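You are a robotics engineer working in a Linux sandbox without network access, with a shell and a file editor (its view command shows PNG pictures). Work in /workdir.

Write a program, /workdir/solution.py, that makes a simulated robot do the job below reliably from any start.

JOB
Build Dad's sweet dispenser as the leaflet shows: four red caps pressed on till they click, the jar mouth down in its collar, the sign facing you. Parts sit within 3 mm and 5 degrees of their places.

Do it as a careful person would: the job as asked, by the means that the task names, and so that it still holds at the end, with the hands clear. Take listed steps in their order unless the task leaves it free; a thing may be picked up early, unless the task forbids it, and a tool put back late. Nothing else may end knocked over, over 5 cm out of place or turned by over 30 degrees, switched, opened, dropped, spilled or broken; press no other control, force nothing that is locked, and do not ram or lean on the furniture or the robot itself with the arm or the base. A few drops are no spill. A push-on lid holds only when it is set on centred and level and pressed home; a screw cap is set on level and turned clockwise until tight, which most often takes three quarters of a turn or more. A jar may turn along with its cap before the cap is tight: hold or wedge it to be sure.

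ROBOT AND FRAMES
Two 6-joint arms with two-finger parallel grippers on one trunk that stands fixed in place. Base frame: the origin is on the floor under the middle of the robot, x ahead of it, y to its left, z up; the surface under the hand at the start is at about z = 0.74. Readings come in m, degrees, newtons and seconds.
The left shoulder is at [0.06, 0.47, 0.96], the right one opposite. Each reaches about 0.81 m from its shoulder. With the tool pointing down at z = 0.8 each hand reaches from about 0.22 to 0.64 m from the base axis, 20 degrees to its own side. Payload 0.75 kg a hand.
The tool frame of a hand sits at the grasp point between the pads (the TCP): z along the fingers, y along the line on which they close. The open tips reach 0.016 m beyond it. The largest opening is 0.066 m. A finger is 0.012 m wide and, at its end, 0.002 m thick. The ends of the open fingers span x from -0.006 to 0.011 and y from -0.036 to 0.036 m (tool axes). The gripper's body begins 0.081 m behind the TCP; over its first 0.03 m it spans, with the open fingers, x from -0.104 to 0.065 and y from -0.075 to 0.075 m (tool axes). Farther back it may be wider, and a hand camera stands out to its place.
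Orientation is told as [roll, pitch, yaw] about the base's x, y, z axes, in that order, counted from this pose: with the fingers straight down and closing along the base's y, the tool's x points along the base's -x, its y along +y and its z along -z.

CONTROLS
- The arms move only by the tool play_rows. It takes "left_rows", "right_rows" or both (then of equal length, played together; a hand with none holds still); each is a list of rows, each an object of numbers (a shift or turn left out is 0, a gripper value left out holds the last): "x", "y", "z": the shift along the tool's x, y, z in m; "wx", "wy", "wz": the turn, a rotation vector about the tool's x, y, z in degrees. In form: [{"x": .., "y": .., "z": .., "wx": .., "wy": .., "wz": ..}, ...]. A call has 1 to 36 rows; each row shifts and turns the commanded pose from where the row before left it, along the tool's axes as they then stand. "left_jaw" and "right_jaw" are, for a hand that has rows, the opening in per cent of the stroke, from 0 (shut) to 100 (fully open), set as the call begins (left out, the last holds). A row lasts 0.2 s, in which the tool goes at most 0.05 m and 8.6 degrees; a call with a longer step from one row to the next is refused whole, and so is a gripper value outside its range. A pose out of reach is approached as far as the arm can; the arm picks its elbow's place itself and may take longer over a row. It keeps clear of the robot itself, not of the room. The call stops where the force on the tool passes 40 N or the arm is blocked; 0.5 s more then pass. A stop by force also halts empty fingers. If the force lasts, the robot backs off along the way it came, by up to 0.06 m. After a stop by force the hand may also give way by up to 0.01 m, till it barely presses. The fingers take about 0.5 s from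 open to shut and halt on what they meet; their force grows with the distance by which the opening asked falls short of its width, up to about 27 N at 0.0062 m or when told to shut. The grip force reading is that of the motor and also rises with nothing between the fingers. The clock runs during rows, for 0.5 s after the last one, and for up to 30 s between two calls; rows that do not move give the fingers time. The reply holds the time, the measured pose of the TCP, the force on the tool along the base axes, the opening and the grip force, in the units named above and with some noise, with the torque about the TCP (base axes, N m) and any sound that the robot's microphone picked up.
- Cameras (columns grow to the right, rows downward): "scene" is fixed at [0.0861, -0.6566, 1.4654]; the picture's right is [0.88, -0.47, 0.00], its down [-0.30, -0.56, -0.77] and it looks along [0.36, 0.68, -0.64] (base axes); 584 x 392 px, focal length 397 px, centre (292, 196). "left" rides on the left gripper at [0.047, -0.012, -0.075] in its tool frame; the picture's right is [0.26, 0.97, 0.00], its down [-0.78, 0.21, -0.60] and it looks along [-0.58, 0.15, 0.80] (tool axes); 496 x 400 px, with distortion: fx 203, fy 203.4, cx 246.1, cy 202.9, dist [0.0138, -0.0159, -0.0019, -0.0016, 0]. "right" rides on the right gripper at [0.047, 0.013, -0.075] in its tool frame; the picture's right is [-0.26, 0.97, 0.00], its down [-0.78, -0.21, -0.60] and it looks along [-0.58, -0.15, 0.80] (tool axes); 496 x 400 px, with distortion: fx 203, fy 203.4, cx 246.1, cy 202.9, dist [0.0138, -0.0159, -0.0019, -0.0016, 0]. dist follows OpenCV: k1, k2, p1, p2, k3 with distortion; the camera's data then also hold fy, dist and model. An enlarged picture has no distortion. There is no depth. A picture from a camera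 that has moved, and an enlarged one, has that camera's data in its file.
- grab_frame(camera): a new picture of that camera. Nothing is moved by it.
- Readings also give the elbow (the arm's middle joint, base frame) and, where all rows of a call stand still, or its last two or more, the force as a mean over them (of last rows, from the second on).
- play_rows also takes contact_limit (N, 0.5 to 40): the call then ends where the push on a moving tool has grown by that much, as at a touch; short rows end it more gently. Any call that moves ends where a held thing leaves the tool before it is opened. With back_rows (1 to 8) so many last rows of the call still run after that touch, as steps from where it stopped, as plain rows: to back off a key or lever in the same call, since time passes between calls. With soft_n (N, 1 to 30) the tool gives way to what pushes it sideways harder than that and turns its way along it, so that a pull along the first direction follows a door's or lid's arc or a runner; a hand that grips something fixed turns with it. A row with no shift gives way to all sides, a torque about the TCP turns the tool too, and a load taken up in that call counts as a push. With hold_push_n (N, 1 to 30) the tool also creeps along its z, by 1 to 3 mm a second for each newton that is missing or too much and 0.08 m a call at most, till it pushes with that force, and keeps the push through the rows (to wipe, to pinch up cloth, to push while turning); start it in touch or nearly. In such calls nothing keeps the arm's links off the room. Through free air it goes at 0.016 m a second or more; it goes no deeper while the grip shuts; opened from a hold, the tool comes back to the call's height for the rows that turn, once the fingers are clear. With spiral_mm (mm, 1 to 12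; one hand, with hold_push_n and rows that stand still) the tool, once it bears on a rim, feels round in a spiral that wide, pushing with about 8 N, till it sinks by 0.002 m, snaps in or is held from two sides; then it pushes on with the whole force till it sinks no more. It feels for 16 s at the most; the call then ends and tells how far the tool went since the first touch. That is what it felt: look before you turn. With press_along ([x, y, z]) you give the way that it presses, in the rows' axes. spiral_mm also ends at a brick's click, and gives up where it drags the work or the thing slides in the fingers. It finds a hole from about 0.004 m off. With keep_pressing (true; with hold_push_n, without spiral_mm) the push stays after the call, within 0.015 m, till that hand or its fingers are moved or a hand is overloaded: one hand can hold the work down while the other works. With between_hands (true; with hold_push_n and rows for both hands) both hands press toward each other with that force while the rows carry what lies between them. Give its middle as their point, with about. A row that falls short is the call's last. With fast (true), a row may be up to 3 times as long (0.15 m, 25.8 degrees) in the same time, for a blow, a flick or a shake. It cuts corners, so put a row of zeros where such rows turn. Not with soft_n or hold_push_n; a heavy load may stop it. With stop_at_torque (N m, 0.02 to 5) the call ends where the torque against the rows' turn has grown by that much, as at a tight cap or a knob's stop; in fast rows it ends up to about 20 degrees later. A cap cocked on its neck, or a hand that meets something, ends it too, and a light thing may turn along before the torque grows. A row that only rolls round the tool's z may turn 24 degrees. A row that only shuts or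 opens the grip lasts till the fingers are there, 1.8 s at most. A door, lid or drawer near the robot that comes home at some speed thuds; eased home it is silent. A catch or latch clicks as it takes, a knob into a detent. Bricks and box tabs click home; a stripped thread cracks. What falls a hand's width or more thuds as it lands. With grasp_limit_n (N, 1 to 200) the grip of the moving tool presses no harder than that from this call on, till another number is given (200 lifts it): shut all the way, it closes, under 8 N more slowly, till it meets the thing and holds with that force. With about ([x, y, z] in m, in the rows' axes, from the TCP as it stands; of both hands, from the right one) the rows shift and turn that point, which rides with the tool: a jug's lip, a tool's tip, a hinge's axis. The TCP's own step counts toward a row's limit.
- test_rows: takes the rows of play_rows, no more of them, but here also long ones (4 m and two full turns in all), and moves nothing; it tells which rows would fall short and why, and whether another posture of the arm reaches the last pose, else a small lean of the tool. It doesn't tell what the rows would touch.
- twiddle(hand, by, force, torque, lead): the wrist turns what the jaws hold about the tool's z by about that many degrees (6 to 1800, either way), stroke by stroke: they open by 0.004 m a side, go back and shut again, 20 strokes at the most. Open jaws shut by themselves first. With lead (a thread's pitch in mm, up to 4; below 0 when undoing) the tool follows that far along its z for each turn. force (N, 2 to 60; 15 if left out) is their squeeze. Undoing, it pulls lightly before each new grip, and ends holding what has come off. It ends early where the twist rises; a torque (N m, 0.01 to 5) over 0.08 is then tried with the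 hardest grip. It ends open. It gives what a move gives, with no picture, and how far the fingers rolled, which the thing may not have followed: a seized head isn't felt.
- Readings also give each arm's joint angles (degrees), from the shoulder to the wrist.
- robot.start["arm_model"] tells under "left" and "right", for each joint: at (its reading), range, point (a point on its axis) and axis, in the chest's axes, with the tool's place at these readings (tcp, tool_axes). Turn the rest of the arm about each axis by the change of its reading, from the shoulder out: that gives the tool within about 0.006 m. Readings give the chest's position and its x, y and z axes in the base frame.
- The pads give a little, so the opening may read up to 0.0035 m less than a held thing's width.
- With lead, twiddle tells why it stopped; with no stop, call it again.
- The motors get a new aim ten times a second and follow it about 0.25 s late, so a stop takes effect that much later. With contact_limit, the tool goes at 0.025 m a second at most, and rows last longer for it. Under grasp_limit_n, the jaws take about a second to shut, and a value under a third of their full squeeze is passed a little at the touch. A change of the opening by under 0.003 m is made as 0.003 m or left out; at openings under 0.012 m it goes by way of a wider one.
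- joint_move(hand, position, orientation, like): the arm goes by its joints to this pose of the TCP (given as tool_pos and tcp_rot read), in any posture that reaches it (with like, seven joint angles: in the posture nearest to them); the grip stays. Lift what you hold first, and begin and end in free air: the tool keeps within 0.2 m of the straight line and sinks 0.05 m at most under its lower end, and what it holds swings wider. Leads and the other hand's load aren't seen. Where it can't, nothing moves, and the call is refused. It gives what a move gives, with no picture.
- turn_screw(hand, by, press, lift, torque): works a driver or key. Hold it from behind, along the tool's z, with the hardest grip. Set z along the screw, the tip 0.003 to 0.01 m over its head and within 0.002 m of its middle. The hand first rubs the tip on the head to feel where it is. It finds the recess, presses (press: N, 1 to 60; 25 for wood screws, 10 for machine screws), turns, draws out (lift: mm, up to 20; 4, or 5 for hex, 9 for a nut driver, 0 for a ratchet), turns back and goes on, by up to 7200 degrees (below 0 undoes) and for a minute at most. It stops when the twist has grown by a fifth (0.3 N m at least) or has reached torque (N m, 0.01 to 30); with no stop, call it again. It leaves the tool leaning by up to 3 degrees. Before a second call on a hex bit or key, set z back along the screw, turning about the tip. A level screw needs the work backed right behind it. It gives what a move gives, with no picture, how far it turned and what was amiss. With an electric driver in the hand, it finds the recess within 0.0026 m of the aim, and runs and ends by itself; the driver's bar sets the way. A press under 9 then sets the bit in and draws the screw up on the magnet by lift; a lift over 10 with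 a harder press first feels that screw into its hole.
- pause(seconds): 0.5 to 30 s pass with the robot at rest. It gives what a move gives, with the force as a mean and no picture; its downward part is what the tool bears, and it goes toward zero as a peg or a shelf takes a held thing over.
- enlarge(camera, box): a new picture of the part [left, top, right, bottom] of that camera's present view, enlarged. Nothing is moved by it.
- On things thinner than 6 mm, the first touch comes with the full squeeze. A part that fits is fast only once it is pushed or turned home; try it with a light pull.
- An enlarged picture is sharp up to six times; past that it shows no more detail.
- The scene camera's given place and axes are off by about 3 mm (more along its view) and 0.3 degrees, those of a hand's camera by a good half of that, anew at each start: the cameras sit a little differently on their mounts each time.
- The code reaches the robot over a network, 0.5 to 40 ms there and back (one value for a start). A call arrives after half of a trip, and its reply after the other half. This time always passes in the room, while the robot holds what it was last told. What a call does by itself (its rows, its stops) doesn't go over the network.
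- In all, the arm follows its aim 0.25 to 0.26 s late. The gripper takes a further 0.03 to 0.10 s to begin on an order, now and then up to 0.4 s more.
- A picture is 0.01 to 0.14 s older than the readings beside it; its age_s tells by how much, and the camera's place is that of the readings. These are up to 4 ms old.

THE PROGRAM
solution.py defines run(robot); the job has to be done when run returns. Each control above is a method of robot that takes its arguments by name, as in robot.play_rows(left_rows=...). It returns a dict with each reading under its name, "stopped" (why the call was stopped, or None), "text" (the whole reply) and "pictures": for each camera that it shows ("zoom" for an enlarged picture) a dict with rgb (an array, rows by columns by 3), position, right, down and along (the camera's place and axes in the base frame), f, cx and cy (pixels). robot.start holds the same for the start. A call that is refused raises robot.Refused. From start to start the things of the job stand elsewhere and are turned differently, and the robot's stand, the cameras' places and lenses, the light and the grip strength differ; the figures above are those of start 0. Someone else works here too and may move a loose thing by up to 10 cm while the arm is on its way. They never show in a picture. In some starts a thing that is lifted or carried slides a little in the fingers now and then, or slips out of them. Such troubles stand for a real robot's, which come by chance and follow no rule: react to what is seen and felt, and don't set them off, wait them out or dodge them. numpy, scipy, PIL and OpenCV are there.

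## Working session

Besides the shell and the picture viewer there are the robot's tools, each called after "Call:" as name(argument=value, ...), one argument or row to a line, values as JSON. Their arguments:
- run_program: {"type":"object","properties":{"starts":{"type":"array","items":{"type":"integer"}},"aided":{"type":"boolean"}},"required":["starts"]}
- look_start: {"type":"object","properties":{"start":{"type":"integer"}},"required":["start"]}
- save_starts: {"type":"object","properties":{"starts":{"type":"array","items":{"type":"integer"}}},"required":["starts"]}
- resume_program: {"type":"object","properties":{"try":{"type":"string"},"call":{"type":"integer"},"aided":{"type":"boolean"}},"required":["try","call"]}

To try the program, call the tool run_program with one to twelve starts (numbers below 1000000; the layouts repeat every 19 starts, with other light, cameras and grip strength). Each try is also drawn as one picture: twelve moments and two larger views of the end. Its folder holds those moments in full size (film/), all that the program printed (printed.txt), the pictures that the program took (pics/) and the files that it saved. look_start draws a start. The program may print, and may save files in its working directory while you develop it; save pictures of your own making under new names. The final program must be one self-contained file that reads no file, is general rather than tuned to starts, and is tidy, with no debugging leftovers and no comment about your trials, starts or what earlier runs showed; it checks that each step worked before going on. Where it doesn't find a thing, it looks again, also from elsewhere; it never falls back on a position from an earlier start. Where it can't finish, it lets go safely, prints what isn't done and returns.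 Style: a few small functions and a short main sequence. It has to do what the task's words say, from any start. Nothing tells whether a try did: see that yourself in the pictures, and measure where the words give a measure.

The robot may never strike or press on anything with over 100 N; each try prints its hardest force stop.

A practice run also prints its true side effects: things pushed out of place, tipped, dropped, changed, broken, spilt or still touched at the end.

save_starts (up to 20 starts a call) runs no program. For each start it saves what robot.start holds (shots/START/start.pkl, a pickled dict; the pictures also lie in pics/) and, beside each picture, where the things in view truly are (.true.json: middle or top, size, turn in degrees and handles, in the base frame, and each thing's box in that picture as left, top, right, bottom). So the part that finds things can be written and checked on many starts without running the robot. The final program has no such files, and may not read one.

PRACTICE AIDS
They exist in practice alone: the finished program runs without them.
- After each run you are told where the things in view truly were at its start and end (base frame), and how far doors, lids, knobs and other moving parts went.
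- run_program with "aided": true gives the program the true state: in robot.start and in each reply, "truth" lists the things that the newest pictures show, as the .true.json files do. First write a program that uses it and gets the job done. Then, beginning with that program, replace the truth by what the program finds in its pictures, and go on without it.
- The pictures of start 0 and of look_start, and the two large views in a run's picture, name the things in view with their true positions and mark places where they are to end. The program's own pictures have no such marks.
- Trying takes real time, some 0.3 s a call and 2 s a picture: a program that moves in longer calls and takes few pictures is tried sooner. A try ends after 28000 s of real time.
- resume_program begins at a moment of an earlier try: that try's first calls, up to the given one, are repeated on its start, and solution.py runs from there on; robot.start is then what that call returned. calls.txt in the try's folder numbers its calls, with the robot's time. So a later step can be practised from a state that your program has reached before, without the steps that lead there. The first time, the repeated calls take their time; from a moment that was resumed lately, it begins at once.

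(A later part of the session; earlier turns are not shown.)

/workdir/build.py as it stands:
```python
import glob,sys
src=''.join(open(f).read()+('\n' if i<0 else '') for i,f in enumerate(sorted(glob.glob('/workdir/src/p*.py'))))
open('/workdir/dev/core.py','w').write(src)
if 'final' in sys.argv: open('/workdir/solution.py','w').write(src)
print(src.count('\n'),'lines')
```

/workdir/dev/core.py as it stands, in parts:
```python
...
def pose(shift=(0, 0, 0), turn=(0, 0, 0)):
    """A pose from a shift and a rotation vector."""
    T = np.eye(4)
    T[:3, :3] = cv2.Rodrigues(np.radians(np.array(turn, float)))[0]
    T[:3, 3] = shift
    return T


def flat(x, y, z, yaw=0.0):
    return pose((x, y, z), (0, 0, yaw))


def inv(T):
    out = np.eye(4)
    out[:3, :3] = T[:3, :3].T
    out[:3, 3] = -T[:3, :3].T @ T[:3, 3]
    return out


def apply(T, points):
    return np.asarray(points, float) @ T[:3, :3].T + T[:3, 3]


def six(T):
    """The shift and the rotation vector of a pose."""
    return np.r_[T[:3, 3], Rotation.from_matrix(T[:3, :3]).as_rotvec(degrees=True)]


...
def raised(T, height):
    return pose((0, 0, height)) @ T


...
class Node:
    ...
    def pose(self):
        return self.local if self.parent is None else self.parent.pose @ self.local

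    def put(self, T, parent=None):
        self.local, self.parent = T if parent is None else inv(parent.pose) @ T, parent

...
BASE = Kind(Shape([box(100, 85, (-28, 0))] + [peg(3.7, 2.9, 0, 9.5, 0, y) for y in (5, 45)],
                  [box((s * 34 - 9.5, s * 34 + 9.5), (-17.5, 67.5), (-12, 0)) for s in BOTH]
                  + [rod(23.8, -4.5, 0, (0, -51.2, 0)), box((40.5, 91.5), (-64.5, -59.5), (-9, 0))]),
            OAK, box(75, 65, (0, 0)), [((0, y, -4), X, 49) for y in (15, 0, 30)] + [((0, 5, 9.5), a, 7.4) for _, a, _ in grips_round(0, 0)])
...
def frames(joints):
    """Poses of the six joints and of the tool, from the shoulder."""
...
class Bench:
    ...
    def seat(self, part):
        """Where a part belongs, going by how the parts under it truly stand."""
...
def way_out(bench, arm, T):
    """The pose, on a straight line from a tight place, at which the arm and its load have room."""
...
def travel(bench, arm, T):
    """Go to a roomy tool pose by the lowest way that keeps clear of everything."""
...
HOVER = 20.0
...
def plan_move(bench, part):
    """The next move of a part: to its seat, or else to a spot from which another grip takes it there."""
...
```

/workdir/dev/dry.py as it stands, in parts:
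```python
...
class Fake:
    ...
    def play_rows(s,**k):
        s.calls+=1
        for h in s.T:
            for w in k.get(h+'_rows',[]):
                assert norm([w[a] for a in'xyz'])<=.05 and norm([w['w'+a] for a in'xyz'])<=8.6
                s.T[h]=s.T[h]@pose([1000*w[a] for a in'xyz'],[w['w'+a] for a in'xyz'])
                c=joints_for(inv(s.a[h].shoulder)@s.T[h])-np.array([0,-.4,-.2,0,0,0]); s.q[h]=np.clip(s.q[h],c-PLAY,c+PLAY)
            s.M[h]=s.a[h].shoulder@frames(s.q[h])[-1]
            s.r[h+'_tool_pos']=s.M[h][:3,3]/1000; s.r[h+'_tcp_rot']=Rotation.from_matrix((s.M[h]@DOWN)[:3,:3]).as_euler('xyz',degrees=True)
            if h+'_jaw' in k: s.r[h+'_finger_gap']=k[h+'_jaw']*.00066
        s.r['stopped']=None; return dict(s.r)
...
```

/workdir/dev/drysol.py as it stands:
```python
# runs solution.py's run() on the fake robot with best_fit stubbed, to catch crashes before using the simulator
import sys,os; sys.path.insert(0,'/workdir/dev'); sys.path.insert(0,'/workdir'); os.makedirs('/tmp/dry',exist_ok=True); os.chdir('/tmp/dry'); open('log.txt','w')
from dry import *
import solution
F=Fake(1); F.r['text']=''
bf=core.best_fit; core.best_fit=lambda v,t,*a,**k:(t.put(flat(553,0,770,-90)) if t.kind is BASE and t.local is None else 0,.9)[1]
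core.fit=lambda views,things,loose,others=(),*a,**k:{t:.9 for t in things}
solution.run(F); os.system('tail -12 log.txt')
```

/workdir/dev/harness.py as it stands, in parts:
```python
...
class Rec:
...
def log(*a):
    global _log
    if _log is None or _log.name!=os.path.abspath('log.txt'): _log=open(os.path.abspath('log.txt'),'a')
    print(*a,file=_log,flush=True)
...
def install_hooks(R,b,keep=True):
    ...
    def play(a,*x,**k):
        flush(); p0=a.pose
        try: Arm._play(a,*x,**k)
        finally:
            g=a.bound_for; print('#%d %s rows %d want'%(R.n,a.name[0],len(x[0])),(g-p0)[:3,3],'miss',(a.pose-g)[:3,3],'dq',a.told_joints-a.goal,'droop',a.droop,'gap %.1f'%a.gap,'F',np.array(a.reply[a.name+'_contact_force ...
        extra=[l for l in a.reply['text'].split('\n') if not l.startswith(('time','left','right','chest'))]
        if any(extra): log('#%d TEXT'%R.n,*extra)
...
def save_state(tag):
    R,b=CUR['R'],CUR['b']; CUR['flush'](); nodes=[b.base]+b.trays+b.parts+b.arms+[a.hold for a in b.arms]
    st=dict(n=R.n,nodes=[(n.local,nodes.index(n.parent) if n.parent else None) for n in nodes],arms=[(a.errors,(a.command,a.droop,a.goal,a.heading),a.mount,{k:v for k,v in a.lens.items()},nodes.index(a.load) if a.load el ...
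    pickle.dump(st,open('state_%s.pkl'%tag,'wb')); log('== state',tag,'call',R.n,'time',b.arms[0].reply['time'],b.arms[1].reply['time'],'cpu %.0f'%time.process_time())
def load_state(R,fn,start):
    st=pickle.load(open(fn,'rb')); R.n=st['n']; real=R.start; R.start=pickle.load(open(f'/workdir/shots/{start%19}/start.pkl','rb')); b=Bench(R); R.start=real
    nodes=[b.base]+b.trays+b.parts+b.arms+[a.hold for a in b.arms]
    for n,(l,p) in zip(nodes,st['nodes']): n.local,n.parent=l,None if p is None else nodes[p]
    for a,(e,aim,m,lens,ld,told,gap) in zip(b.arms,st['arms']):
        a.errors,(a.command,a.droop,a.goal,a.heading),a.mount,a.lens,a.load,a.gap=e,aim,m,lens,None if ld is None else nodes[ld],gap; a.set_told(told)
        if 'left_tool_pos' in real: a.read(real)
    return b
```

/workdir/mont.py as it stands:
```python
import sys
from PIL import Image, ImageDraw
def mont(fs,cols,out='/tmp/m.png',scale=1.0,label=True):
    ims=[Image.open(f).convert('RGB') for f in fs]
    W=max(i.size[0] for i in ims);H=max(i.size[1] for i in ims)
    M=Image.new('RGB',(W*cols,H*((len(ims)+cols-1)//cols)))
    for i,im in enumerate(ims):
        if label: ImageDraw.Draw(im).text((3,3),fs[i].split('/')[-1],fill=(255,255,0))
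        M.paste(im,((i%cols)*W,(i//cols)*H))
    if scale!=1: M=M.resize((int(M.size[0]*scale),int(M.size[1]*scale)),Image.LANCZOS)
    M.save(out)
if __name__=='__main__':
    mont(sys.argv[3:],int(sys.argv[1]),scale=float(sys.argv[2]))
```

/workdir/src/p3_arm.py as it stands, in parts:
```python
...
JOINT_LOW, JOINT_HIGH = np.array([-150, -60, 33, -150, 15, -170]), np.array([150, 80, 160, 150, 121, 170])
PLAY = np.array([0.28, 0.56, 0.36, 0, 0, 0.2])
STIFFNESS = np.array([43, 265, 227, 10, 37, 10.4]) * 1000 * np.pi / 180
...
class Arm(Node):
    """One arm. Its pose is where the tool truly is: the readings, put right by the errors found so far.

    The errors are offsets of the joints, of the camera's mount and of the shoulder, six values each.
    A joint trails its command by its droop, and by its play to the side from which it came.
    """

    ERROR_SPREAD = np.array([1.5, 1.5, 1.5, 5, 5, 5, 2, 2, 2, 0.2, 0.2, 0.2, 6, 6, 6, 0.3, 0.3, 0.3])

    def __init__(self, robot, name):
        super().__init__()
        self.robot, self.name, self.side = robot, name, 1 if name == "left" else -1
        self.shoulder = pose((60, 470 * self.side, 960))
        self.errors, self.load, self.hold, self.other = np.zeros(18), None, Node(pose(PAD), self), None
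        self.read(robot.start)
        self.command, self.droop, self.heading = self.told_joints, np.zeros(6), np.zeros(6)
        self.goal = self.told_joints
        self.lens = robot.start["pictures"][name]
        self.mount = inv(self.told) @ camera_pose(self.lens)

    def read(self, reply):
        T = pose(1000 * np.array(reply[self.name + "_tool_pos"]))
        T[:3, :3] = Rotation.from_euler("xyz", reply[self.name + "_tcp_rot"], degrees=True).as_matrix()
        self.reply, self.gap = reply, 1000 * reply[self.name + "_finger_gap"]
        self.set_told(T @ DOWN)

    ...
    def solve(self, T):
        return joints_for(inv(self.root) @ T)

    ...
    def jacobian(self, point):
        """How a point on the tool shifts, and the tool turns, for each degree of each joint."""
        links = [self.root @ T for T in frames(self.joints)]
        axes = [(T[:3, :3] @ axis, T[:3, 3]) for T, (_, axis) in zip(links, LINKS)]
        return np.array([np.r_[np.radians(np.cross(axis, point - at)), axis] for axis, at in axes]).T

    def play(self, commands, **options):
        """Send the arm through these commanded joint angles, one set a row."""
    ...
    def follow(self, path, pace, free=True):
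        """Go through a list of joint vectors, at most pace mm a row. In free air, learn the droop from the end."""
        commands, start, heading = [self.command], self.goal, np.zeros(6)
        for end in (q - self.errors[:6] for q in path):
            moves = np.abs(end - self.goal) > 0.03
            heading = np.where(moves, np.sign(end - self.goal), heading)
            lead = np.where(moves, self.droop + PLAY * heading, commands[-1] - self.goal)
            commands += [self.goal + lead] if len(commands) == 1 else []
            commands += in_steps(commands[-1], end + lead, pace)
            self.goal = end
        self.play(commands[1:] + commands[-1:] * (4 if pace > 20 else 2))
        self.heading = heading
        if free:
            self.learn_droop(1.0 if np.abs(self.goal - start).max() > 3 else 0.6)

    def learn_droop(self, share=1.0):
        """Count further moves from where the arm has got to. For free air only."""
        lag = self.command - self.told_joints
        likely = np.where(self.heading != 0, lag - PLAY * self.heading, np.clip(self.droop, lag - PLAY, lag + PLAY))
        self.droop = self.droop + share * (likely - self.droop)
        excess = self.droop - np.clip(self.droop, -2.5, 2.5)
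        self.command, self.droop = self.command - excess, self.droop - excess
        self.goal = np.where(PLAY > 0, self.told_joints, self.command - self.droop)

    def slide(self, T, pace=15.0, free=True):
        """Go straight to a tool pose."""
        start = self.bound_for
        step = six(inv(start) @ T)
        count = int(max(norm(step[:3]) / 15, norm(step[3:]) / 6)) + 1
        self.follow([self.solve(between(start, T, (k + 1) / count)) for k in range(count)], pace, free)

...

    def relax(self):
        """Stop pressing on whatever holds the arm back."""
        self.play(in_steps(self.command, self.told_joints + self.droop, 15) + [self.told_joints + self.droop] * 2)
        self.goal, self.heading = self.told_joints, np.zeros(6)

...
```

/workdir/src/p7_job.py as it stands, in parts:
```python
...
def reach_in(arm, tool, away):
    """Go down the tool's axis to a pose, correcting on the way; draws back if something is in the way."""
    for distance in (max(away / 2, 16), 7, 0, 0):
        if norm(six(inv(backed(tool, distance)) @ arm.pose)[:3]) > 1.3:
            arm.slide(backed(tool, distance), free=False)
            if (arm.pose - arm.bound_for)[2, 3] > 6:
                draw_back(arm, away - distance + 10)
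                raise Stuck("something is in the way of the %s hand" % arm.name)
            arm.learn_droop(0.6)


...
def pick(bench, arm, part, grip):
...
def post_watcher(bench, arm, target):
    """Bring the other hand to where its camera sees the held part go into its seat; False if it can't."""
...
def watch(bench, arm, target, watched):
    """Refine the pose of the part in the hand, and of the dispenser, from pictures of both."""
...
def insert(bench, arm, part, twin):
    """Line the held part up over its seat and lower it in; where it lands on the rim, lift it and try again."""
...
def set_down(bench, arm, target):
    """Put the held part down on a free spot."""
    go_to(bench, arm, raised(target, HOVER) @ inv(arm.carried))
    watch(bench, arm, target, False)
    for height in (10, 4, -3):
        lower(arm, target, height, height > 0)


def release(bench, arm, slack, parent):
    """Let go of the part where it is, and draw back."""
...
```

```bash
cd /workdir/runs/024_start1 && grep -v " find " log.txt | cut -c1-170 | head -120
```

```text
[0.7 2.1 1.3 2.5 1.9 1.4 2.4 0.9 0.5 0.8 0.4 0.6 0.8 0.9]
== state survey call 56 time 149.4 135.7 cpu 32
#56 plan drag left 15.7 7.4 [  -4.    -2.    17.5 -139.3  -80.4  -37.3] [396.8  15.  770.    0.   -0.  -90. ]
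#63 grasp base [ 0.3  1.1 -0.8  0.   0.2  0. ]
#64  gap 7.4 7.4 [1.1 0.8 0.1]
#65  drag 1 [550.3   5.6 770.1   0.    0.  -89.8] [-17.9   1.7  -0. ] -0.0 [ 6.4  4.2 -0.7] 7.4
#67  drag True [535.6   9.8 770.2  -0.2   0.5 -88.3] [-28.   -2.2  -0. ] -0.0 [10.9 11.1 -1.6] 7.4
#68  drag 1 [516.1  10.6 770.2   0.    0.  -88. ] [-31.2  -4.8  -0. ] -0.0 [16.4 15.6 -1.7] 7.4
#70  drag True [496.6   6.7 770.4  -0.2   0.5 -87. ] [-29.6  -3.9  -0. ] -0.0 [17.3 16.5 -2.2] 7.4
#71  drag 1 [474.5   6.7 770.4   0.    0.  -87.2] [-28.    1.7  -0. ] -0.0 [17.7 15.3 -1.5] 7.4
STUCK the left arm was stopped: stopped in row 6 (left hand): the held thing left the tool; the commanded pose is now the measured one
#72 plan drag left 5.5 49 [   0.    -6.6    5.3 -116.4 -116.4  -20.5] [396.8  15.  770.   -0.   -0.  -90. ]
STUCK the base does not stand as planned
#75 plan drag right 5.1 49 [   0.    -6.6    5.3 -116.4 -116.4  -20.5] [396.8  15.  770.   -0.   -0.  -90. ]
#83 grasp base [-0.7  0.   0.8  0.   0.2 -0.3]
#84  gap 49.2 49 [0.5 0.4 0.3]
#85  drag 1 [461.5  -3.  770.7   0.    0.  -86. ] [-17.2   3.9  -0. ] -1.4 [ 9.6 -5.6 -0.2] 49.2
#87  drag True [447.6  -2.3 770.9  -0.2  -0.1 -88.2] [-30.3  10.2  -0. ] -1.2 [ 19.3 -13.7   0.1] 49.2
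#88  drag 1 [425.6   5.9 770.9   0.    0.  -89.3] [-33.6  13.5  -0. ] -0.4 [ 24.2 -16.1   0.2] 49.2
#90  drag True [402.5  13.8 770.8  -0.2  -0.1 -90.2] [-28.8   9.1  -0. ] -0.7 [ 22.6 -15.4   0.3] 49.4
#91  drag 1 [398.   15.5 770.8   0.    0.  -89.8] [-5.7  1.2 -0. ] 0.2 [ 22.7 -14.7   0.6] 49.2
== state base call 96 time 185.7 217.2 cpu 36
#96 plan chute left True 0.6 [   0.     3.1   22.3 -122.  -122.   -10.7]
#103 grasp chute [ 0.6  0.2 -0.  -0.1  0.1 -0.1]
#104  gap 47.3 48 [ 0.1 -0.1 -0. ]
#107  watch [9.9 9.7] [-0.6  0.9  0.5 -0.5 -0.1 -0. ] [-0.1  0.9  0.5 -0.4  0.1  0. ]
#108   lower 23.5 [-2.   1.3 23.2  0.   0.2 -0.1]
#109   lower 17.5 [ 0.1  0.9 19.3  0.2 -0.2 -0.1]
#110  watch [9.9 9.6] [-0.   0.   0.1  0.   0.1  0. ] [ 0.3 -0.1 -0.3 -0.2 -0.   0. ]
#111   edge 14.5 [-1.   0.4 14.6  0.2  0.1  0.4]
#112   edge 12.0 [-0.3  0.1 10.7  0.1  0.1 -0. ]
#113   edge 5.0 [-1.1  0.4  5.4  0.1  0.4  0. ]
#114   lower -4.0 [-0.2  2.2  1.   0.3 -0.1  0.1]
#119 inspect chute [9.5 9.9] [ 0.5  0.3  0.7 -0.1  0.2  0.2]
== state chute call 119 time 259.8 224.2 cpu 37
#119 plan right side board left False 10.1 [   0.     3.    83.   127.3 -127.3    0. ]
#126 grasp right side board [-0.1 -0.5  1.  -0.1  0.1  0.1]
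#127  gap 17.3 17.8 [-0.9  0.5 -0.3]
#132  watch [9.1 9.3 9.8] [ 0.3 -0.5  0.6 -0.   0.4  0.3] [ 0.9  0.2  0.   0.  -0.2  0. ]
#133   lower 10.0 [ 1.5 -0.  10.2  0.1 -0.3  0.5]
#134   lower 4.0 [ 0.1 -0.6  3.8 -0.   0.  -0.2]
#135   lower -3.0 [-0.8 -1.5  2.1 -0.2  0.1 -0.2]
#138 plan right side board left True 2.1 [   0.     6.6   81.3  116.4 -116.4   20.5]
#145 grasp right side board [-0.3  0.6 -0.4  0.1  0.2  0. ]
#146  gap 17.5 17.8 [ 1.5 -0.5  0.2]
#151  watch [9.8 9.7 9.8] [ 1.  -1.1 -0.8 -0.4 -0.5 -0.1] [-1.9  0.  -1.6  0.3  0.5  0.1]
#152   lower 26.0 [ 1.3  3.8 21.7  0.6 -0.2 -0.6]
#153   lower 20.0 [ 1.  -1.4 23.7 -0.2  0.1  0.1]
#155  watch [9.8 9.6 9.6] [ 2.4 -1.6  0.1 -0.6 -1.2  0.7] [ 0.5  0.   0.5  0.5 -0.1  0. ]
#156   edge 17.0 [-2.3 -6.1 23.7 -0.9 -0.2  0.4]
#157   edge 14.5 [ 1.1 -0.2 13.6  0.6 -1.1  0.4]
#158   edge 13.2 [ 2.6  0.3 11.8  0.8 -1.6  0. ]
#159   edge 11.4 [ 2.2  0.1 11.7  0.7 -1.4  0.3]
#160   edge 11.3 [ 1.3 -1.6 11.9  0.6 -1.1  0.3]
#161   edge 7.5 [ 0.8 -1.8 11.6  0.7 -1.   0.2]
#162   lower 20.0 [ 0.9  0.1 14.1  0.4 -0.1 -0.3]
#163   edge 17.0 [ 0.4  0.4 14.4  0.4 -0.  -0.2]
#164   edge 14.5 [-0.1  0.9 14.9  0.4 -0.  -0.2]
#165   edge 14.0 [-1.9 -0.6 15.3  0.1  0.4  0.2]
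#166   edge 14.0 [ 0.2  0.6 14.7  0.3 -0.   0.3]
#167   edge 7.5 [-1.1 -0.5 11.7  0.   0.2 -0.1]
#168   lower 20.0 [ 2.2  1.6 13.7  0.4 -0.6 -0.1]
#170  watch [9.4 9.6 9.6] [-0.2 -0.8  1.2  0.4  0.1  0. ] [ 0.5 -0.2  1.1 -0.4 -0.1 -0. ]
#171   edge 17.0 [ 0.1 -1.2 17.5 -0.1 -0.1  0.1]
#172   edge 14.5 [-1.2 -1.1 17.6 -0.1  0.1  0. ]
#173   edge 14.0 [ 0.7  0.2 17.3  0.1 -0.3  0. ]
#174   edge 7.5 [-2.7 -0.9 11.9 -0.1  0.3 -0. ]
#175   lower 20.0 [-0.7 -0.3 16.7 -0.1  0.  -0. ]
#176   edge 17.0 [-1.1 -0.3 17.  -0.1  0.1 -0.1]
#177   edge 14.5 [-0.7 -0.1 16.9 -0.1  0.  -0. ]
#178   edge 7.5 [-1.2 -0.  12.1 -0.  -0.1 -0.1]
#179   lower 20.0 [-1.1  0.8 18.   0.2 -0.1 -0.1]
#181  watch [9.6 9.7 9.7] [-1.6  0.9  0.3  0.8  0.9 -0.2] [-0.6  0.2 -0.6 -0.3 -0.1 -0.1]
#182   edge 17.0 [-1.2 -2.7 21.1 -0.4  0.4 -0.1]
#183   edge 14.5 [ 0.5 -0.1 17.2  0.4  0.   0.3]
#184   edge 7.5 [-2.2 -1.  13.   0.1  0.4 -0.1]
#185   lower 20.0 [ 1.2  0.8 15.3  0.4 -0.3 -0. ]
#186   edge 17.0 [-0.7  0.6 15.9  0.1  0.  -0.2]
#187   edge 14.5 [-0.2  1.1 13.2 -0.   0.  -0. ]
#188   edge 12.8 [ 0.   1.4 13.3  0.1 -0.1  0. ]
#189   edge 12.9 [ 0.1  1.3 13.4 -0.  -0.1  0. ]
#190   edge 13.0 [ 0.7  0.4 14.1 -0.2 -0.3  0.1]
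#191   edge 7.5 [-1.3 -1.3 13.4 -0.6  0.1 -0. ]
#192   lower 20.0 [-0.2 -0.5 18.6 -0.3 -0.5 -0. ]
#194  watch [8.9 9.6 9.7] [-0.6  0.1  0.   0.1  0.4 -0.1] [ 0.2 -0.3 -0.   0.  -0.1 -0.1]
#195   edge 17.0 [-0.1 -1.6 19.1 -0.4 -0.2  0.1]
#196   edge 14.5 [-1.2 -2.2 18.9 -0.5  0.   0. ]
#197   edge 14.0 [-1.5 -0.3 17.8 -0.   0.1 -0. ]
#198   edge 14.0 [-1.4 -0.5 16.2 -0.   0.1 -0.1]
#199   edge 14.0 [-0.5 -0.1 13.9  0.1 -0.1  0.1]
#200   edge 7.5 [-1.3 -1.  13.1 -0.   0.   0.1]
#201   lower 20.0 [ 3.   0.7 13.2  0.3 -0.5 -0.1]
#202   edge 17.0 [ 2.2  0.6 13.6  0.2 -0.3 -0. ]
#203   edge 14.5 [ 1.4  0.2 13.2  0.1 -0.2 -0.1]
#204   edge 12.8 [ 1.1 -0.6 12.8  0.1  0.1  0.1]
#205   edge 12.4 [ 0.9 -0.7 12.5  0.1  0.1  0.1]
#206   edge 12.1 [ 1.1 -0.6 12.6  0.2  0.1  0.1]
#207   edge 7.5 [ 0.3 -0.5 12.2  0.3  0.2 -0. ]
#208   lower 20.0 [-0.1  3.3 14.8  0.4 -0.2 -0.2]
#210  watch [9.3 9.6 9.7] [-0.5 -0.   0.  -0.   0.5 -0.1] [-0.2  0.2 -0.1  0.   0.  -0.1]
#211   edge 17.0 [ 0.7  0.  17.9 -0.3 -0.   0.2]
#212   edge 14.5 [-1.6 -0.6 18.2 -0.5  0.4  0. ]
#213   edge 14.0 [-3.1 -0.8 18.3 -0.5  0.6 -0.2]
#214   edge 14.0 [-2.  -0.5 17.5 -0.4  0.4 -0.2]
#215   edge 14.0 [ 2.   1.5 13.   0.  -0.4  0.3]
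#216   edge 7.5 [ 0.5 -2.  12.4 -0.7 -0.2 -0.1]
#217   lower 20.0 [ 1.2 -0.8 16.1 -0.  -0.5 -0.1]
#218   edge 17.0 [ 0.  -1.7 17.  -0.2 -0.2 -0.2]
#219   edge 14.5 [-1.2 -0.7 15.6 -0.   0.1 -0.1]
#220   edge 14.0 [-1.6 -1.1 15.4 -0.1  0.2 -0. ]
#221   edge 14.0 [ 0.5  1.2 14.9  0.5 -0.1  0.3]
#222   edge 14.0 [ 0.8  0.6 13.9  0.5 -0.3 -0. ]
#223   edge 7.5 [ 0.1 -0.1 11.1  0.5 -0.2 -0.1]
#224   lower 20.0 [ 1.1  0.4 13.7  0.4 -0.1  0.1]
#226  watch [9.2 9.7 9.6] [ 0.9  2.8  0.   2.3 -0.6 -0.1] [ 0.4 -0.2  0.6  0.   0.2  0. ]
#227   edge 17.0 [ 2.3  1.  14.   2.1 -0.5 -0.1]
#228   edge 14.5 [ 1.9 -0.3 14.9  1.8 -0.5  0. ]
#229   edge 14.0 [-0.4 -0.7 15.3  1.7  0.1  0. ]
#230   edge 7.5 [-2.  -1.1 13.3  1.6  0.3  0. ]
#231   lower 20.0 [ 1.4  0.9 17.7  0.2 -0.3  0.1]
```

```bash
cd /workdir/runs/024_start1 && awk -F'[# ]' '$2>=150 && $2<=186' moves.txt | cut -c1-230; grep TEXT log.txt | head; tail -5 calls.txt | cut -c1-300
```

```text
#152 l rows 11 want [ 13.   15.9 -43.4] miss [-2.9  1.  -4.2] dq [-0.  -0.2  1.  -0.5 -0.5  0.5] droop [ 0.1 -1.3  1.5 -0.1 -0.8  0.4] gap 17.5 F [  7.9 -15.6  -2.8] 
#153 l rows 4 want [ 2.9 -1.  -1.8] miss [1.2 1.  3.7] dq [ 0.1 -0.4  0.1  0.1  0.1  0. ] droop [ 0.1 -1.2  0.6  0.4 -0.4 -0.1] gap 17.5 F [-9.2 14.9 -0.2] 
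#156 l rows 5 want [ 0.6 -1.3 -6. ] miss [ 3.1 -2.3  6.6] dq [ 0.  -0.3 -0.4  0.5 -0.3 -0.3] droop [ 0.1 -0.9  0.5  0.3 -0.4 -0.1] gap 17.5 F [ 1.  -2.1  2.8] 
#157 l rows 5 want [-4.1  1.2 -9. ] miss [ 0.3  0.8 -1. ] dq [ 0.   0.1 -0.   0.1  0.1 -0.3] droop [ 0.1 -0.7  0.5  0.  -0.2  0.1] gap 17.5 F [-5.7  9.2  0.3] 
#158 l rows 4 want [-0.1 -0.8 -0.4] miss [-0.1  1.7 -1.3] dq [ 0.   0.2 -0.1  0.1  0.5  0.1] droop [ 0.1 -0.8  0.5 -0.  -0.3  0.3] gap 17.5 F [-9.4 14.5  0.2] 
#159 l rows 4 want [ 0.3 -1.8 -0.4] miss [-0.2  1.7  0.3] dq [-0.  -0.1  0.2  0.2  0.3 -0.2] droop [ 0.1 -0.9  0.5 -0.1 -0.6  0.2] gap 17.5 F [-5.8  9.4  3.2] 
#160 l rows 4 want [ 0.1 -1.6 -0.4] miss [1.4 1.1 0.6] dq [ 0.1  0.  -0.1  0.1  0.2 -0.1] droop [ 0.1 -0.8  0.5 -0.2 -0.8  0.3] gap 17.5 F [-5.3  7.1  2.8] 
#161 l rows 4 want [-1.  -1.1 -4.4] miss [1.5 0.7 4.1] dq [ 0.1 -0.2 -0.4  0.1  0.5 -0. ] droop [ 0.1 -0.8  0.5 -0.3 -0.9  0.4] gap 17.5 F [-11.4  17.6   5.4] 
#162 l rows 5 want [-2.8  0.8  8.3] miss [ 0.4  0.7 -5.9] dq [ 0.2  0.4  0.2 -0.4 -0.5  0.4] droop [ 0.1 -0.8  0.5 -0.3 -0.9  0.4] gap 17.5 F [ 10.5 -17.6  -2.8] 
#163 l rows 4 want [ 0.1 -0.4  2.9] miss [-0.4  0.1 -2.6] dq [-0.   0.2  0.   0.  -0.1  0.1] droop [-0.  -1.1  0.3 -0.1 -0.6  0.2] gap 17.5 F [ 4.6 -5.9 -4.4] 
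#164 l rows 4 want [ 0.4 -0.2  0.1] miss [-0.9 -0.3  0.4] dq [-0.1  0.  -0.1 -0.1  0.2  0.2] droop [-0.1 -1.2  0.3 -0.1 -0.6  0.1] gap 17.5 F [-0.3  1.5 -4.6] 
#165 l rows 4 want [ 0.7  0.1 -0.9] miss [ 0.4 -1.3  1.3] dq [ 0.  -0.1 -0.1 -0.1 -0.3 -0.2] droop [-0.1 -1.3  0.4 -0.  -0.7 -0.1] gap 17.5 F [ 2.9 -3.   1.3] 
#166 l rows 4 want [-0.3  1.2 -1.3] miss [-0.6  0.2  0.7] dq [-0.  -0.  -0.1 -0.1  0.2 -0.3] droop [-0.1 -1.2  0.4  0.  -0.6  0.1] gap 17.5 F [-7.1 12.4 -0.3] 
#167 l rows 5 want [ 0.6 -0.4 -7.2] miss [ 0.1 -0.6  4.2] dq [-0.  -0.6  0.4  0.  -0.3  0. ] droop [-0.1 -1.2  0.4  0.  -0.7  0.2] gap 17.5 F [-8.  14.3  0.9] 
#168 l rows 5 want [-0.4  0.9  8.3] miss [-1.1  1.3 -6.2] dq [ 0.   0.5  0.1 -0.1  0.1  0.1] droop [-0.1 -1.2  0.4  0.  -0.7  0.2] gap 17.5 F [ 1.6 -1.5 -6.8] 
#171 l rows 4 want [2.9 0.4 2.7] miss [-0.4 -1.   0.7] dq [-0.  -0.1 -0.  -0.1 -0.1  0.1] droop [-0.1 -1.5  0.4  0.1 -0.8  0.2] gap 17.5 F [  8.6 -11.9  -3.8] 
#172 l rows 4 want [-0.8 -0.2 -2.9] miss [ 0.6 -0.8  3. ] dq [-0.  -0.2 -0.1  0.2 -0.  -0.1] droop [-0.1 -1.5  0.4  0.2 -0.7  0.1] gap 17.5 F [-1.5  2.7  0.3] 
#173 l rows 4 want [-0.7  0.7 -3.5] miss [-0.2  0.6  3.3] dq [-0.  -0.4  0.1  0.1  0.3  0. ] droop [-0.1 -1.3  0.5  0.1 -0.7  0.2] gap 17.5 F [-7.1 12.8 -0.7] 
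#174 l rows 5 want [ 0.2 -0.8 -9.8] miss [ 0.5 -1.8  4.4] dq [-0.  -0.5  0.1 -0.  -0.4 -0.1] droop [-0.1 -1.1  0.5  0.  -0.8  0.2] gap 17.5 F [-2.3  5.2  3.2] 
#175 l rows 5 want [-0.7  2.3  8.1] miss [ 0.2 -0.7 -3.3] dq [-0.   0.3  0.1  0.2 -0.5 -0.2] droop [-0.1 -1.1  0.5  0.  -0.8  0.2] gap 17.5 F [  6.3 -11.2  -4.6] 
#176 l rows 4 want [-0.3  0.5  0.3] miss [ 0.3 -0.7 -0. ] dq [ 0.  -0.   0.  -0.  -0.3  0. ] droop [-0.1 -1.3  0.4 -0.1 -0.6  0.3] gap 17.5 F [  9.3 -15.1  -3. ] 
#177 l rows 4 want [-0.2  0.7 -2.5] miss [ 0.  -0.5  2.4] dq [-0.  -0.2 -0.  -0.   0.   0. ] droop [-0.1 -1.3  0.4 -0.  -0.4  0.3] gap 17.5 F [ 1.4 -0.6  0.9] 
#178 l rows 5 want [ 0.   0.2 -9.4] miss [ 0.  -0.8  4.6] dq [-0.  -0.4 -0.2 -0.2  0.2  0.2] droop [-0.1 -1.2  0.4 -0.  -0.4  0.3] gap 17.5 F [-4.4  8.4  3.8] 
#179 l rows 5 want [-0.   1.3  7.9] miss [-0.5 -1.2 -1.9] dq [-0.1  0.4 -0.5 -0.2  0.2  0.1] droop [-0.1 -1.2  0.4 -0.  -0.4  0.3] gap 17.5 F [-0.8  1.  -6.5] 
#182 l rows 4 want [ 3.8  3.9 -1.8] miss [ 0.8 -1.5  3.9] dq [ 0.  -0.4  0.  -0.  -0.3  0.3] droop [-0.  -1.4  0.7  0.1 -0.5  0.2] gap 17.5 F [-1.6  3.5 -1.2] 
#183 l rows 5 want [-1.9  0.6 -6.4] miss [0.2 0.4 2.7] dq [ 0.  -0.1 -0.3 -0.   0.5 -0.1] droop [-0.  -1.2  0.7  0.1 -0.3  0.1] gap 17.5 F [-9.9 14.8  0. ] 
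#184 l rows 5 want [-0.  -0.7 -9.7] miss [ 0.6 -1.4  5.5] dq [-0.  -0.6  0.2  0.  -0.3  0. ] droop [-0.  -1.1  0.7  0.1 -0.6  0.1] gap 17.5 F [-8.9 13.1  1.5] 
#185 l rows 5 want [-1.3  1.6  7. ] miss [-0.2  0.9 -4.6] dq [ 0.1  0.4  0.1 -0.2 -0.1  0.1] droop [-0.  -1.1  0.7  0.1 -0.6  0.1] gap 17.5 F [  8.3 -13.5  -3.8] 
#186 l rows 4 want [ 0.4 -0.8  1.7] miss [-0.5 -0.7 -1.1] dq [-0.1  0.1  0.   0.1 -0.2  0.1] droop [-0.1 -1.4  0.6  0.2 -0.5  0.1] gap 17.5 F [  8.8 -14.6  -3.2] 
253 445.0 s play_rows
254 446.5 s play_rows
255 447.9 s play_rows
256 449.1 s play_rows
257 450.6 s play_rows
```

```bash
cd /workdir/runs/024_start1 && grep -v " find " log.txt | cut -c1-170 | sed -n 121,150p; ls v/*.jpg | tail -8; python3 /workdir/mont.py 1 1.0 v/179.jpg v/180.jpg v/181.jpg 2>/dev/null || python3 /workdir/mont.py 1 1.0 v/180.jpg v/181.jpg
```

```text
#232   edge 17.0 [ 1.2 -0.2 18.1 -0.  -0.1  0.3]
#233   edge 14.5 [-0.2  0.  17.   0.1 -0.2 -0.1]
#234   edge 7.5 [-2.7 -0.9 12.6 -0.   0.3 -0.1]
#235   lower 20.0 [-0.   0.5 14.1  0.2 -0.3 -0. ]
#237  watch [9.1 9.7 9.7] [-0.5  0.3  0.1  0.2  0.2 -0. ] [-0.7  0.3 -0.4 -0.  -0.1  0. ]
#238   edge 17.0 [ 0.4 -0.1 15.5  0.1 -0.6  0. ]
#239   edge 14.5 [-0.5 -0.2 15.6  0.1 -0.3  0.1]
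#240   edge 7.5 [-1.4 -0.3 13.2 -0.   0.1  0.1]
#241   lower 20.0 [-1.1 -0.9 20.4 -0.3  0.3 -0. ]
#242   edge 17.0 [ 0.8  0.2 16.4 -0.   0.1 -0.3]
#243   edge 14.5 [ 0.3  0.5 16.3  0.1  0.4  0.3]
#244   edge 7.5 [-1.1 -1.1 13.3 -0.1  0.5  0.4]
#245   lower 20.0 [ 1.7  0.2 17.8  0.2 -0.   0.3]
#247  watch [9.5 9.7 9.6] [ 0.1  0.2 -0.   0.1 -0.1  0. ] [ 0.8 -0.3  0.2 -0.   0.1  0. ]
#248   edge 17.0 [-0.8 -1.6 20.2 -0.2  0.7  0.3]
#249   edge 14.5 [-2.3 -1.4 20.4 -0.2  0.8 -0.2]
#250   edge 14.0 [-0.9 -0.8 17.1  0.   0.4 -0. ]
#251   edge 14.0 [ 1.1  0.4 13.6  0.3 -0.2  0. ]
#252   edge 13.2 [ 1.1  0.4 12.8  0.4 -0.2  0.1]
#253   edge 7.5 [ 0.4 -0.9 11.9  0.1 -0.1  0.1]
#254   lower 20.0 [-0.5 -0.5 16.   0.2 -0.2  0.2]
#255   edge 17.0 [-1.  -0.4 16.5  0.  -0.2 -0.2]
#256   edge 14.5 [-0.1  0.1 16.3  0.2 -0.3  0.1]
#257   edge 7.5 [-3.2 -0.8 13.4  0.   0.3 -0.1]
STUCK the right side board does not go in
Traceback (most recent call last):
  File "solution.py", line 24, in run
    if p.parent is None: retry(b,install,p); save_state(p.name.replace(' ','_'))
                         ~~~~~^^^^^^^^^^^^^
  File "solution.py", line 6, in retry
v/209.jpg
v/210.jpg
v/225.jpg
v/226.jpg
v/236.jpg
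v/237.jpg
v/246.jpg
v/247.jpg
```

View /tmp/m.png

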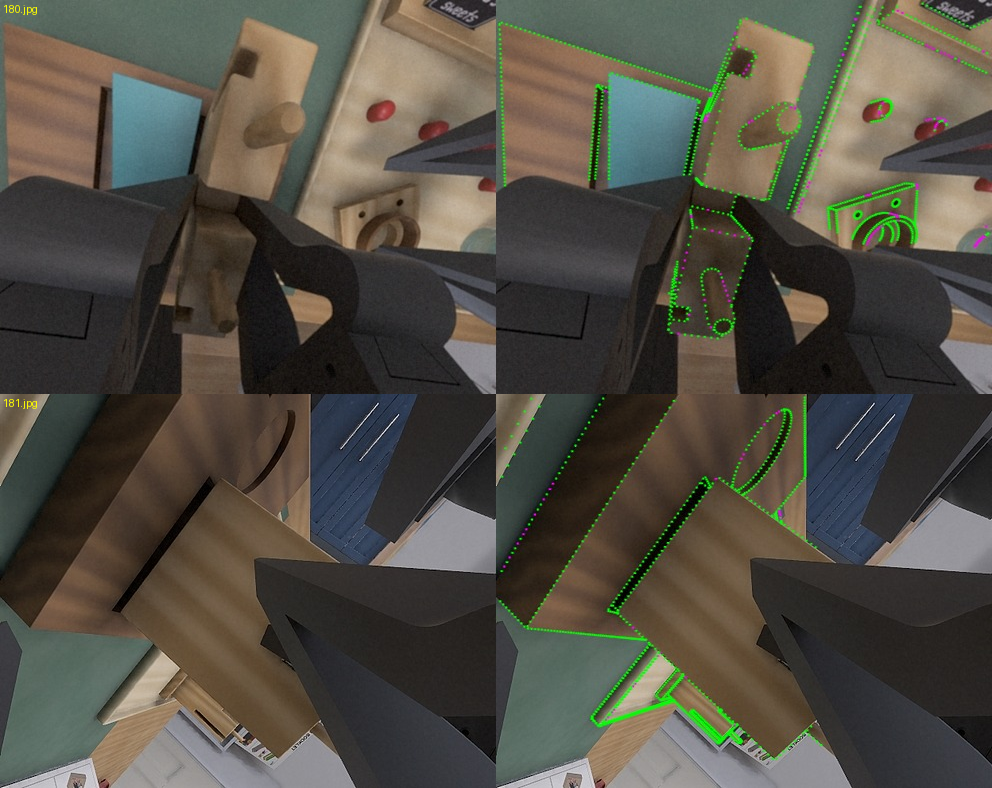

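```bash
cd /workdir
python3 - <<'E'
s=open('/workdir/src/p3_arm.py').read()
s=s.replace("self.command, self.droop, self.heading = self.told_joints, np.zeros(6), np.zeros(6)\n        self.goal = self.told_joints\n",
"self.command, self.goal = self.told_joints, self.told_joints\n        self.droop, self.slack, self.heading = np.zeros(6), SLACK, np.zeros(6)\n")
s=s.replace("PLAY = np.array([0.28, 0.56, 0.36, 0, 0, 0.2])","SLACK = np.array([0.28, 0.7, 0.4, 0, 0, 0.2])")
s=s.replace("self.droop + PLAY * heading","self.droop + self.slack * heading")
s=s.replace("self.learn_droop(1.0 if np.abs(self.goal - start).max() > 3 else 0.6)","self.learn(np.abs(self.goal - start).max() > 4)")
a=s.index("    def learn_droop"); b=s.index("    def slide")
s=s[:a]+'''    def learn(self, far=False):
        """Learn how the joints trail, and count further moves from where the arm has got to. For free air only."""
        lag = self.command - self.told_joints - self.droop
        surprise = lag - np.where(self.heading != 0, self.slack * self.heading, np.clip(lag, -self.slack, self.slack))
        slack = np.clip(self.slack + (not far) * 0.3 * surprise * self.heading, 0.6 * SLACK, 1.8 * SLACK)
        droop = self.droop + surprise * (1 if far else np.where(SLACK > 0, 0.3, 0.5))
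        self.slack, self.droop = slack, np.clip(droop, -3, 3)
        self.command = self.command - (droop - self.droop)
        self.goal = np.where(SLACK > 0, self.told_joints, self.command - self.droop)

'''+s[b:]
s=s.replace('''    def relax(self):''','''    def press(self, T, point, forces, pace=4.0):
        """Aim at a tool pose, and so far beyond it that a point which is held back pushes with these forces in turn."""
        give = np.degrees(self.jacobian(point)[:3]) / STIFFNESS
        self.follow([self.solve(T) + force @ give for force in forces], pace, False)

    def relax(self):''')
s=s.replace("by its play to the side","by its slack to the side")
open('/workdir/src/p3_arm.py','w').write(s)
s=open('/workdir/src/p7_job.py').read()
s=s.replace("arm.learn_droop(0.6)","arm.learn()")
open('/workdir/src/p7_job.py','w').write(s)
s=open('/workdir/dev/dry.py').read()
s=s.replace("c-PLAY,c+PLAY","c-SLACK,c+SLACK")
open('/workdir/dev/dry.py','w').write(s)
s=open('/workdir/dev/harness.py').read()
s=s.replace("'droop',a.droop,","'lag',a.command-a.told_joints,'h',''.join('-0+'[int(h)+1] for h in a.heading),'droop',a.droop,'slack',a.slack[:3],")
s=s.replace("(a.command,a.droop,a.goal,a.heading),a.mount,{","(a.command,a.droop,a.goal,a.heading,a.slack),a.mount,{")
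s=s.replace("a.errors,(a.command,a.droop,a.goal,a.heading),a.mount,a.lens,a.load,a.gap=e,aim,","a.errors,(a.command,a.droop,a.goal,a.heading,a.slack),a.mount,a.lens,a.load,a.gap=e,(*aim,SLACK)[:5],")
open('/workdir/dev/harness.py','w').write(s)
s=open('/workdir/src/p3_arm.py').read()
s=s.replace("""        self.play(commands[1:] + commands[-1:] * (4 if pace > 20 else 2))
        self.heading = heading
""","""        self.heading = heading
        self.play(commands[1:] + commands[-1:] * (4 if pace > 20 else 2))
""")
open('/workdir/src/p3_arm.py','w').write(s)
E
python3 build.py; cp solution.py dev/full.py
cat > solution.py <<'E'
import sys; sys.path.insert(0,'/workdir/dev')
from harness import *
def tilted(target,toe,tilt,back,height):
    s=np.sign(toe); return target@pose(toe-s*back+Z*height)@pose(turn=(-s[1]*tilt[1],s[0]*tilt[0],0))@pose(-toe)
def run(robot):
    R=Rec(robot)
    try:
        b=load_state(R,'/workdir/runs/024_start1/state_chute.pkl',1); install_hooks(R,b); part=b.parts[1]
        while True:
            move=plan_move(b,part); arm=move.arm; pick(b,arm,part,move.grip)
            if move.final: break
            set_down(b,arm,move.target); release(b,arm,16,None)
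        rim=12
        travel(b,arm,way_out(b,arm,raised(b.seat(part),rim+HOVER)@inv(arm.carried)))
        watched=post_watcher(b,arm,b.seat(part)); watch(b,arm,b.seat(part),watched); save_state('hover')
        for k in range(12):
            toe=np.array([-8.9,41.9*(1,-1)[k%2],0]); tilt=(7,3); back=np.array([1.5,2,0]); Fm=(1.5,2.5,3.5)[k//2%3]
            where=lambda:np.r_[apply(inv(b.seat(part))@part.pose,toe)-toe,six(inv(b.seat(part))@part.pose)[3:]]
            tool=lambda bk,h,t=tilt:tilted(b.seat(part),toe,t,bk,h)@inv(arm.carried)
            log('--- trial',k,toe,Fm)
            arm.slide(tool(back*[-2,1,0],rim+14),8); watch(b,arm,b.seat(part),watched)
            arm.slide(tool(back,rim+7),8); log(' a',where())
            arm.slide(tool(back,rim+3),8); log(' b',where())
            arm.slide(tool(back,rim-7),6,False); log(' c',where())
            way=b.seat(part)[:3,:3]@np.sign(toe); P=apply(part.pose,toe)
            for f in(.33,.66,1):
                arm.press(tool(0*back,rim-8),P,[way*Fm*f]); log(' F',where())
                if where()[2]<rim-5.5: break
            watch(b,arm,b.seat(part),watched); log(' seen',where())
            if where()[2]<rim-5:
                arm.slide(tool(0*back,2,(0,0)),6,False); log(' up',where())
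                arm.slide(tool(0*back,-5,(0,0)),6,False); log(' HOME',where())
            arm.slide(tool(0*back,rim+12,(0,0)),8,False); log(' out',where())
            arm.slide(tool(back*[-2,0,0],rim+20,(0,0)),8)
    except Exception: log(traceback.format_exc()); print(traceback.format_exc()[-300:])
    CUR['flush']()
E
python3 dev/drysol.py | tail -20
```

```text
1513 lines
    move=plan_move(b,part); arm=move.arm; pick(b,arm,part,move.grip)
                                          ~~~~^^^^^^^^^^^^^^^^^^^^^^
  File "/workdir/dev/core.py", line 1288, in pick
    grasp(bench, arm, part, grip, min(FULL_GAP, grip.width + 16))
    ~~~~~^^^^^^^^^^^^^^^^^^^^^^^^^^^^^^^^^^^^^^^^^^^^^^^^^^^^^^^^
  File "/workdir/dev/core.py", line 1277, in grasp
    reach_in(arm, thing.pose @ grip.tool, away)
    ~~~~~~~~^^^^^^^^^^^^^^^^^^^^^^^^^^^^^^^^^^^
  File "/workdir/dev/core.py", line 1259, in reach_in
    raise Stuck("something is in the way of the %s hand" % arm.name)
core.Stuck: something is in the way of the left hand

re.py", line 1277, in grasp
    reach_in(arm, thing.pose @ grip.tool, away)
    ~~~~~~~~^^^^^^^^^^^^^^^^^^^^^^^^^^^^^^^^^^^
  File "/workdir/dev/core.py", line 1259, in reach_in
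    raise Stuck("something is in the way of the %s hand" % arm.name)
core.Stuck: something is in the way of the left hand
```

```bash
cd /workdir && cat > dev/drysol.py <<'E'
# runs solution.py's run() on the fake robot with vision stubbed, to catch crashes before using the simulator
import sys,os; sys.path.insert(0,'/workdir/dev'); sys.path.insert(0,'/workdir'); os.makedirs('/tmp/dry',exist_ok=True); os.chdir('/tmp/dry'); open('log.txt','w'); open('moves.txt','w')
from dry import *
import harness
F=Fake(1); F.r['text']=''; F.w=10
ls=harness.load_state
def load_state(R,fn,start):
    real=R.start; R.start={}; b=ls(R,fn,start); R.start=real
    for a in b.arms:
        h=a.name; F.T[h]=a.shoulder@frames(a.command)[-1]; F.q[h]=a.told_joints; F.M[h]=a.told; F.r[h+'_finger_gap']=a.gap/1000; F.a[h].mount=a.mount
    F.play_rows(); return b
harness.load_state=load_state
g0=core.grasp
def grasp(bench,arm,thing,grip,gap): F.w=grip.width; return g0(bench,arm,thing,grip,gap)
core.grasp=grasp; pr=F.play_rows
def play(**k):
    for h in('left','right'):
        if k.get(h+'_jaw')==0: F.r[h+'_finger_gap']=F.w/1000; del k[h+'_jaw']
    return pr(**k)
F.play_rows=play
import solution
bf=core.best_fit; core.best_fit=lambda v,t,*a,**k:(t.put(flat(553,0,770,-90)) if t.kind is BASE and t.local is None else 0,.9)[1]
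core.fit=lambda views,things,loose,others=(),*a,**k:{t:.9 for t in things}
solution.run(F); os.system('tail -12 log.txt')
E
python3 dev/drysol.py | tail -12
```

```text
 out [ 0.6  0.2 23.3  0.1 -0.1  0.1]
--- trial 11 [ -8.9 -41.9   0. ] 3.5
#296  watch [9. 9. 9.] [0. 0. 0. 0. 0. 0.] [0. 0. 0. 0. 0. 0.]
 a [ 2.3  2.5 21.8  2.7 -6.5 -0. ]
 b [ 1.9  2.3 17.2  2.8 -6.6 -0.2]
 c [ 1.9  2.2  5.7  2.9 -6.7  0.2]
 F [ 1.1 -4.1  6.7  2.  -6.4  0.1]
 F [ -2.2 -10.9  17.9   0.7  -5.3   0.1]
 F [ -3.6 -16.8  21.1  -0.3  -4.8   0.3]
#304  watch [9. 9. 9.] [0. 0. 0. 0. 0. 0.] [0. 0. 0. 0. 0. 0.]
 seen [ -3.6 -16.8  21.1  -0.3  -4.8   0.3]
 out [ 1.5  0.2 24.4  0.1 -0.4  0.1]
```

Call:
resume_program(
  try="runs/024_start1",
  call=119,
)

```text
start 1: the program ran to its end; ended at 512 s after 191 calls; force stops 0; side effects: cd cheek1 is still touched; picture: runs/025_start1/film.png
truly, at the start (base frame, m): oak dispenser base middle [0.553, 0.0, 0.759], turned -90.0 degrees; sweet chute middle [0.545, 0.225, 0.765], turned -90.0 degrees; grooved side board middle [0.545, 0.34, 0.816], turned -90.0 degrees; grooved side board middle [0.545, 0.41, 0.816], turned -90.0 degrees; dosing drum middle [0.399, 0.257, 0.773], turned -90.0 degrees; dispenser panel middle [0.58, -0.27, 0.78], turned -90.0 degrees; acrylic pane middle [0.58, -0.362, 0.78], turned -90.0 degrees; collared top plate middle [0.402, -0.218, 0.759], turned 30.0 degrees; upturned glass jar middle [0.419, -0.362, 0.793], turned -16.0 degrees; sweet dish middle [0.383, 0.409, 0.755], turned -122.0 degrees; chalkboard sign middle [0.58, -0.178, 0.773], turned -90.0 degrees; dowel cap middle [0.51, -0.162, 0.754], turned -90.0 degrees; dowel cap middle [0.483, -0.322, 0.754], turned -179.0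 degrees; dowel cap middle [0.51, -0.222, 0.754], turned -90.0 degrees; dowel cap middle [0.51, -0.282, 0.754], turned -90.0 degrees; fittings tray middle [0.475, -0.27, 0.751], turned -90.0 degrees
truly, at the end (base frame, m): oak dispenser base middle [0.396, 0.014, 0.759], turned -90.0 degrees; sweet chute middle [0.421, 0.015, 0.789], turned -91.0 degrees; grooved side board middle [0.545, 0.34, 0.816], turned -90.0 degrees; grooved side board middle [0.418, -0.023, 0.859], turned 90.0 degrees; dosing drum middle [0.399, 0.258, 0.773], turned -90.0 degrees; dispenser panel middle [0.58, -0.27, 0.78], turned -90.0 degrees; acrylic pane middle [0.58, -0.362, 0.78], turned -90.0 degrees; collared top plate middle [0.402, -0.218, 0.759], turned 30.0 degrees; upturned glass jar middle [0.419, -0.362, 0.793], turned -16.0 degrees; sweet dish middle [0.383, 0.409, 0.755], turned -122.0 degrees; chalkboard sign middle [0.58, -0.178, 0.773], turned -90.0 degrees; dowel cap middle [0.51, -0.162, 0.754], turned -90.0 degrees; dowel cap middle [0.483, -0.322, 0.754], turned -179.0 degrees; fittings tray middle [0.475, -0.27, 0.751], turned -90.0 degrees; sweet dispenser leaflet middle [0.784, 0.034, 0.873], turned -98.0 degrees; woodwork tray middle [0.475, 0.31, 0.759], turned -90.0 degrees
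```

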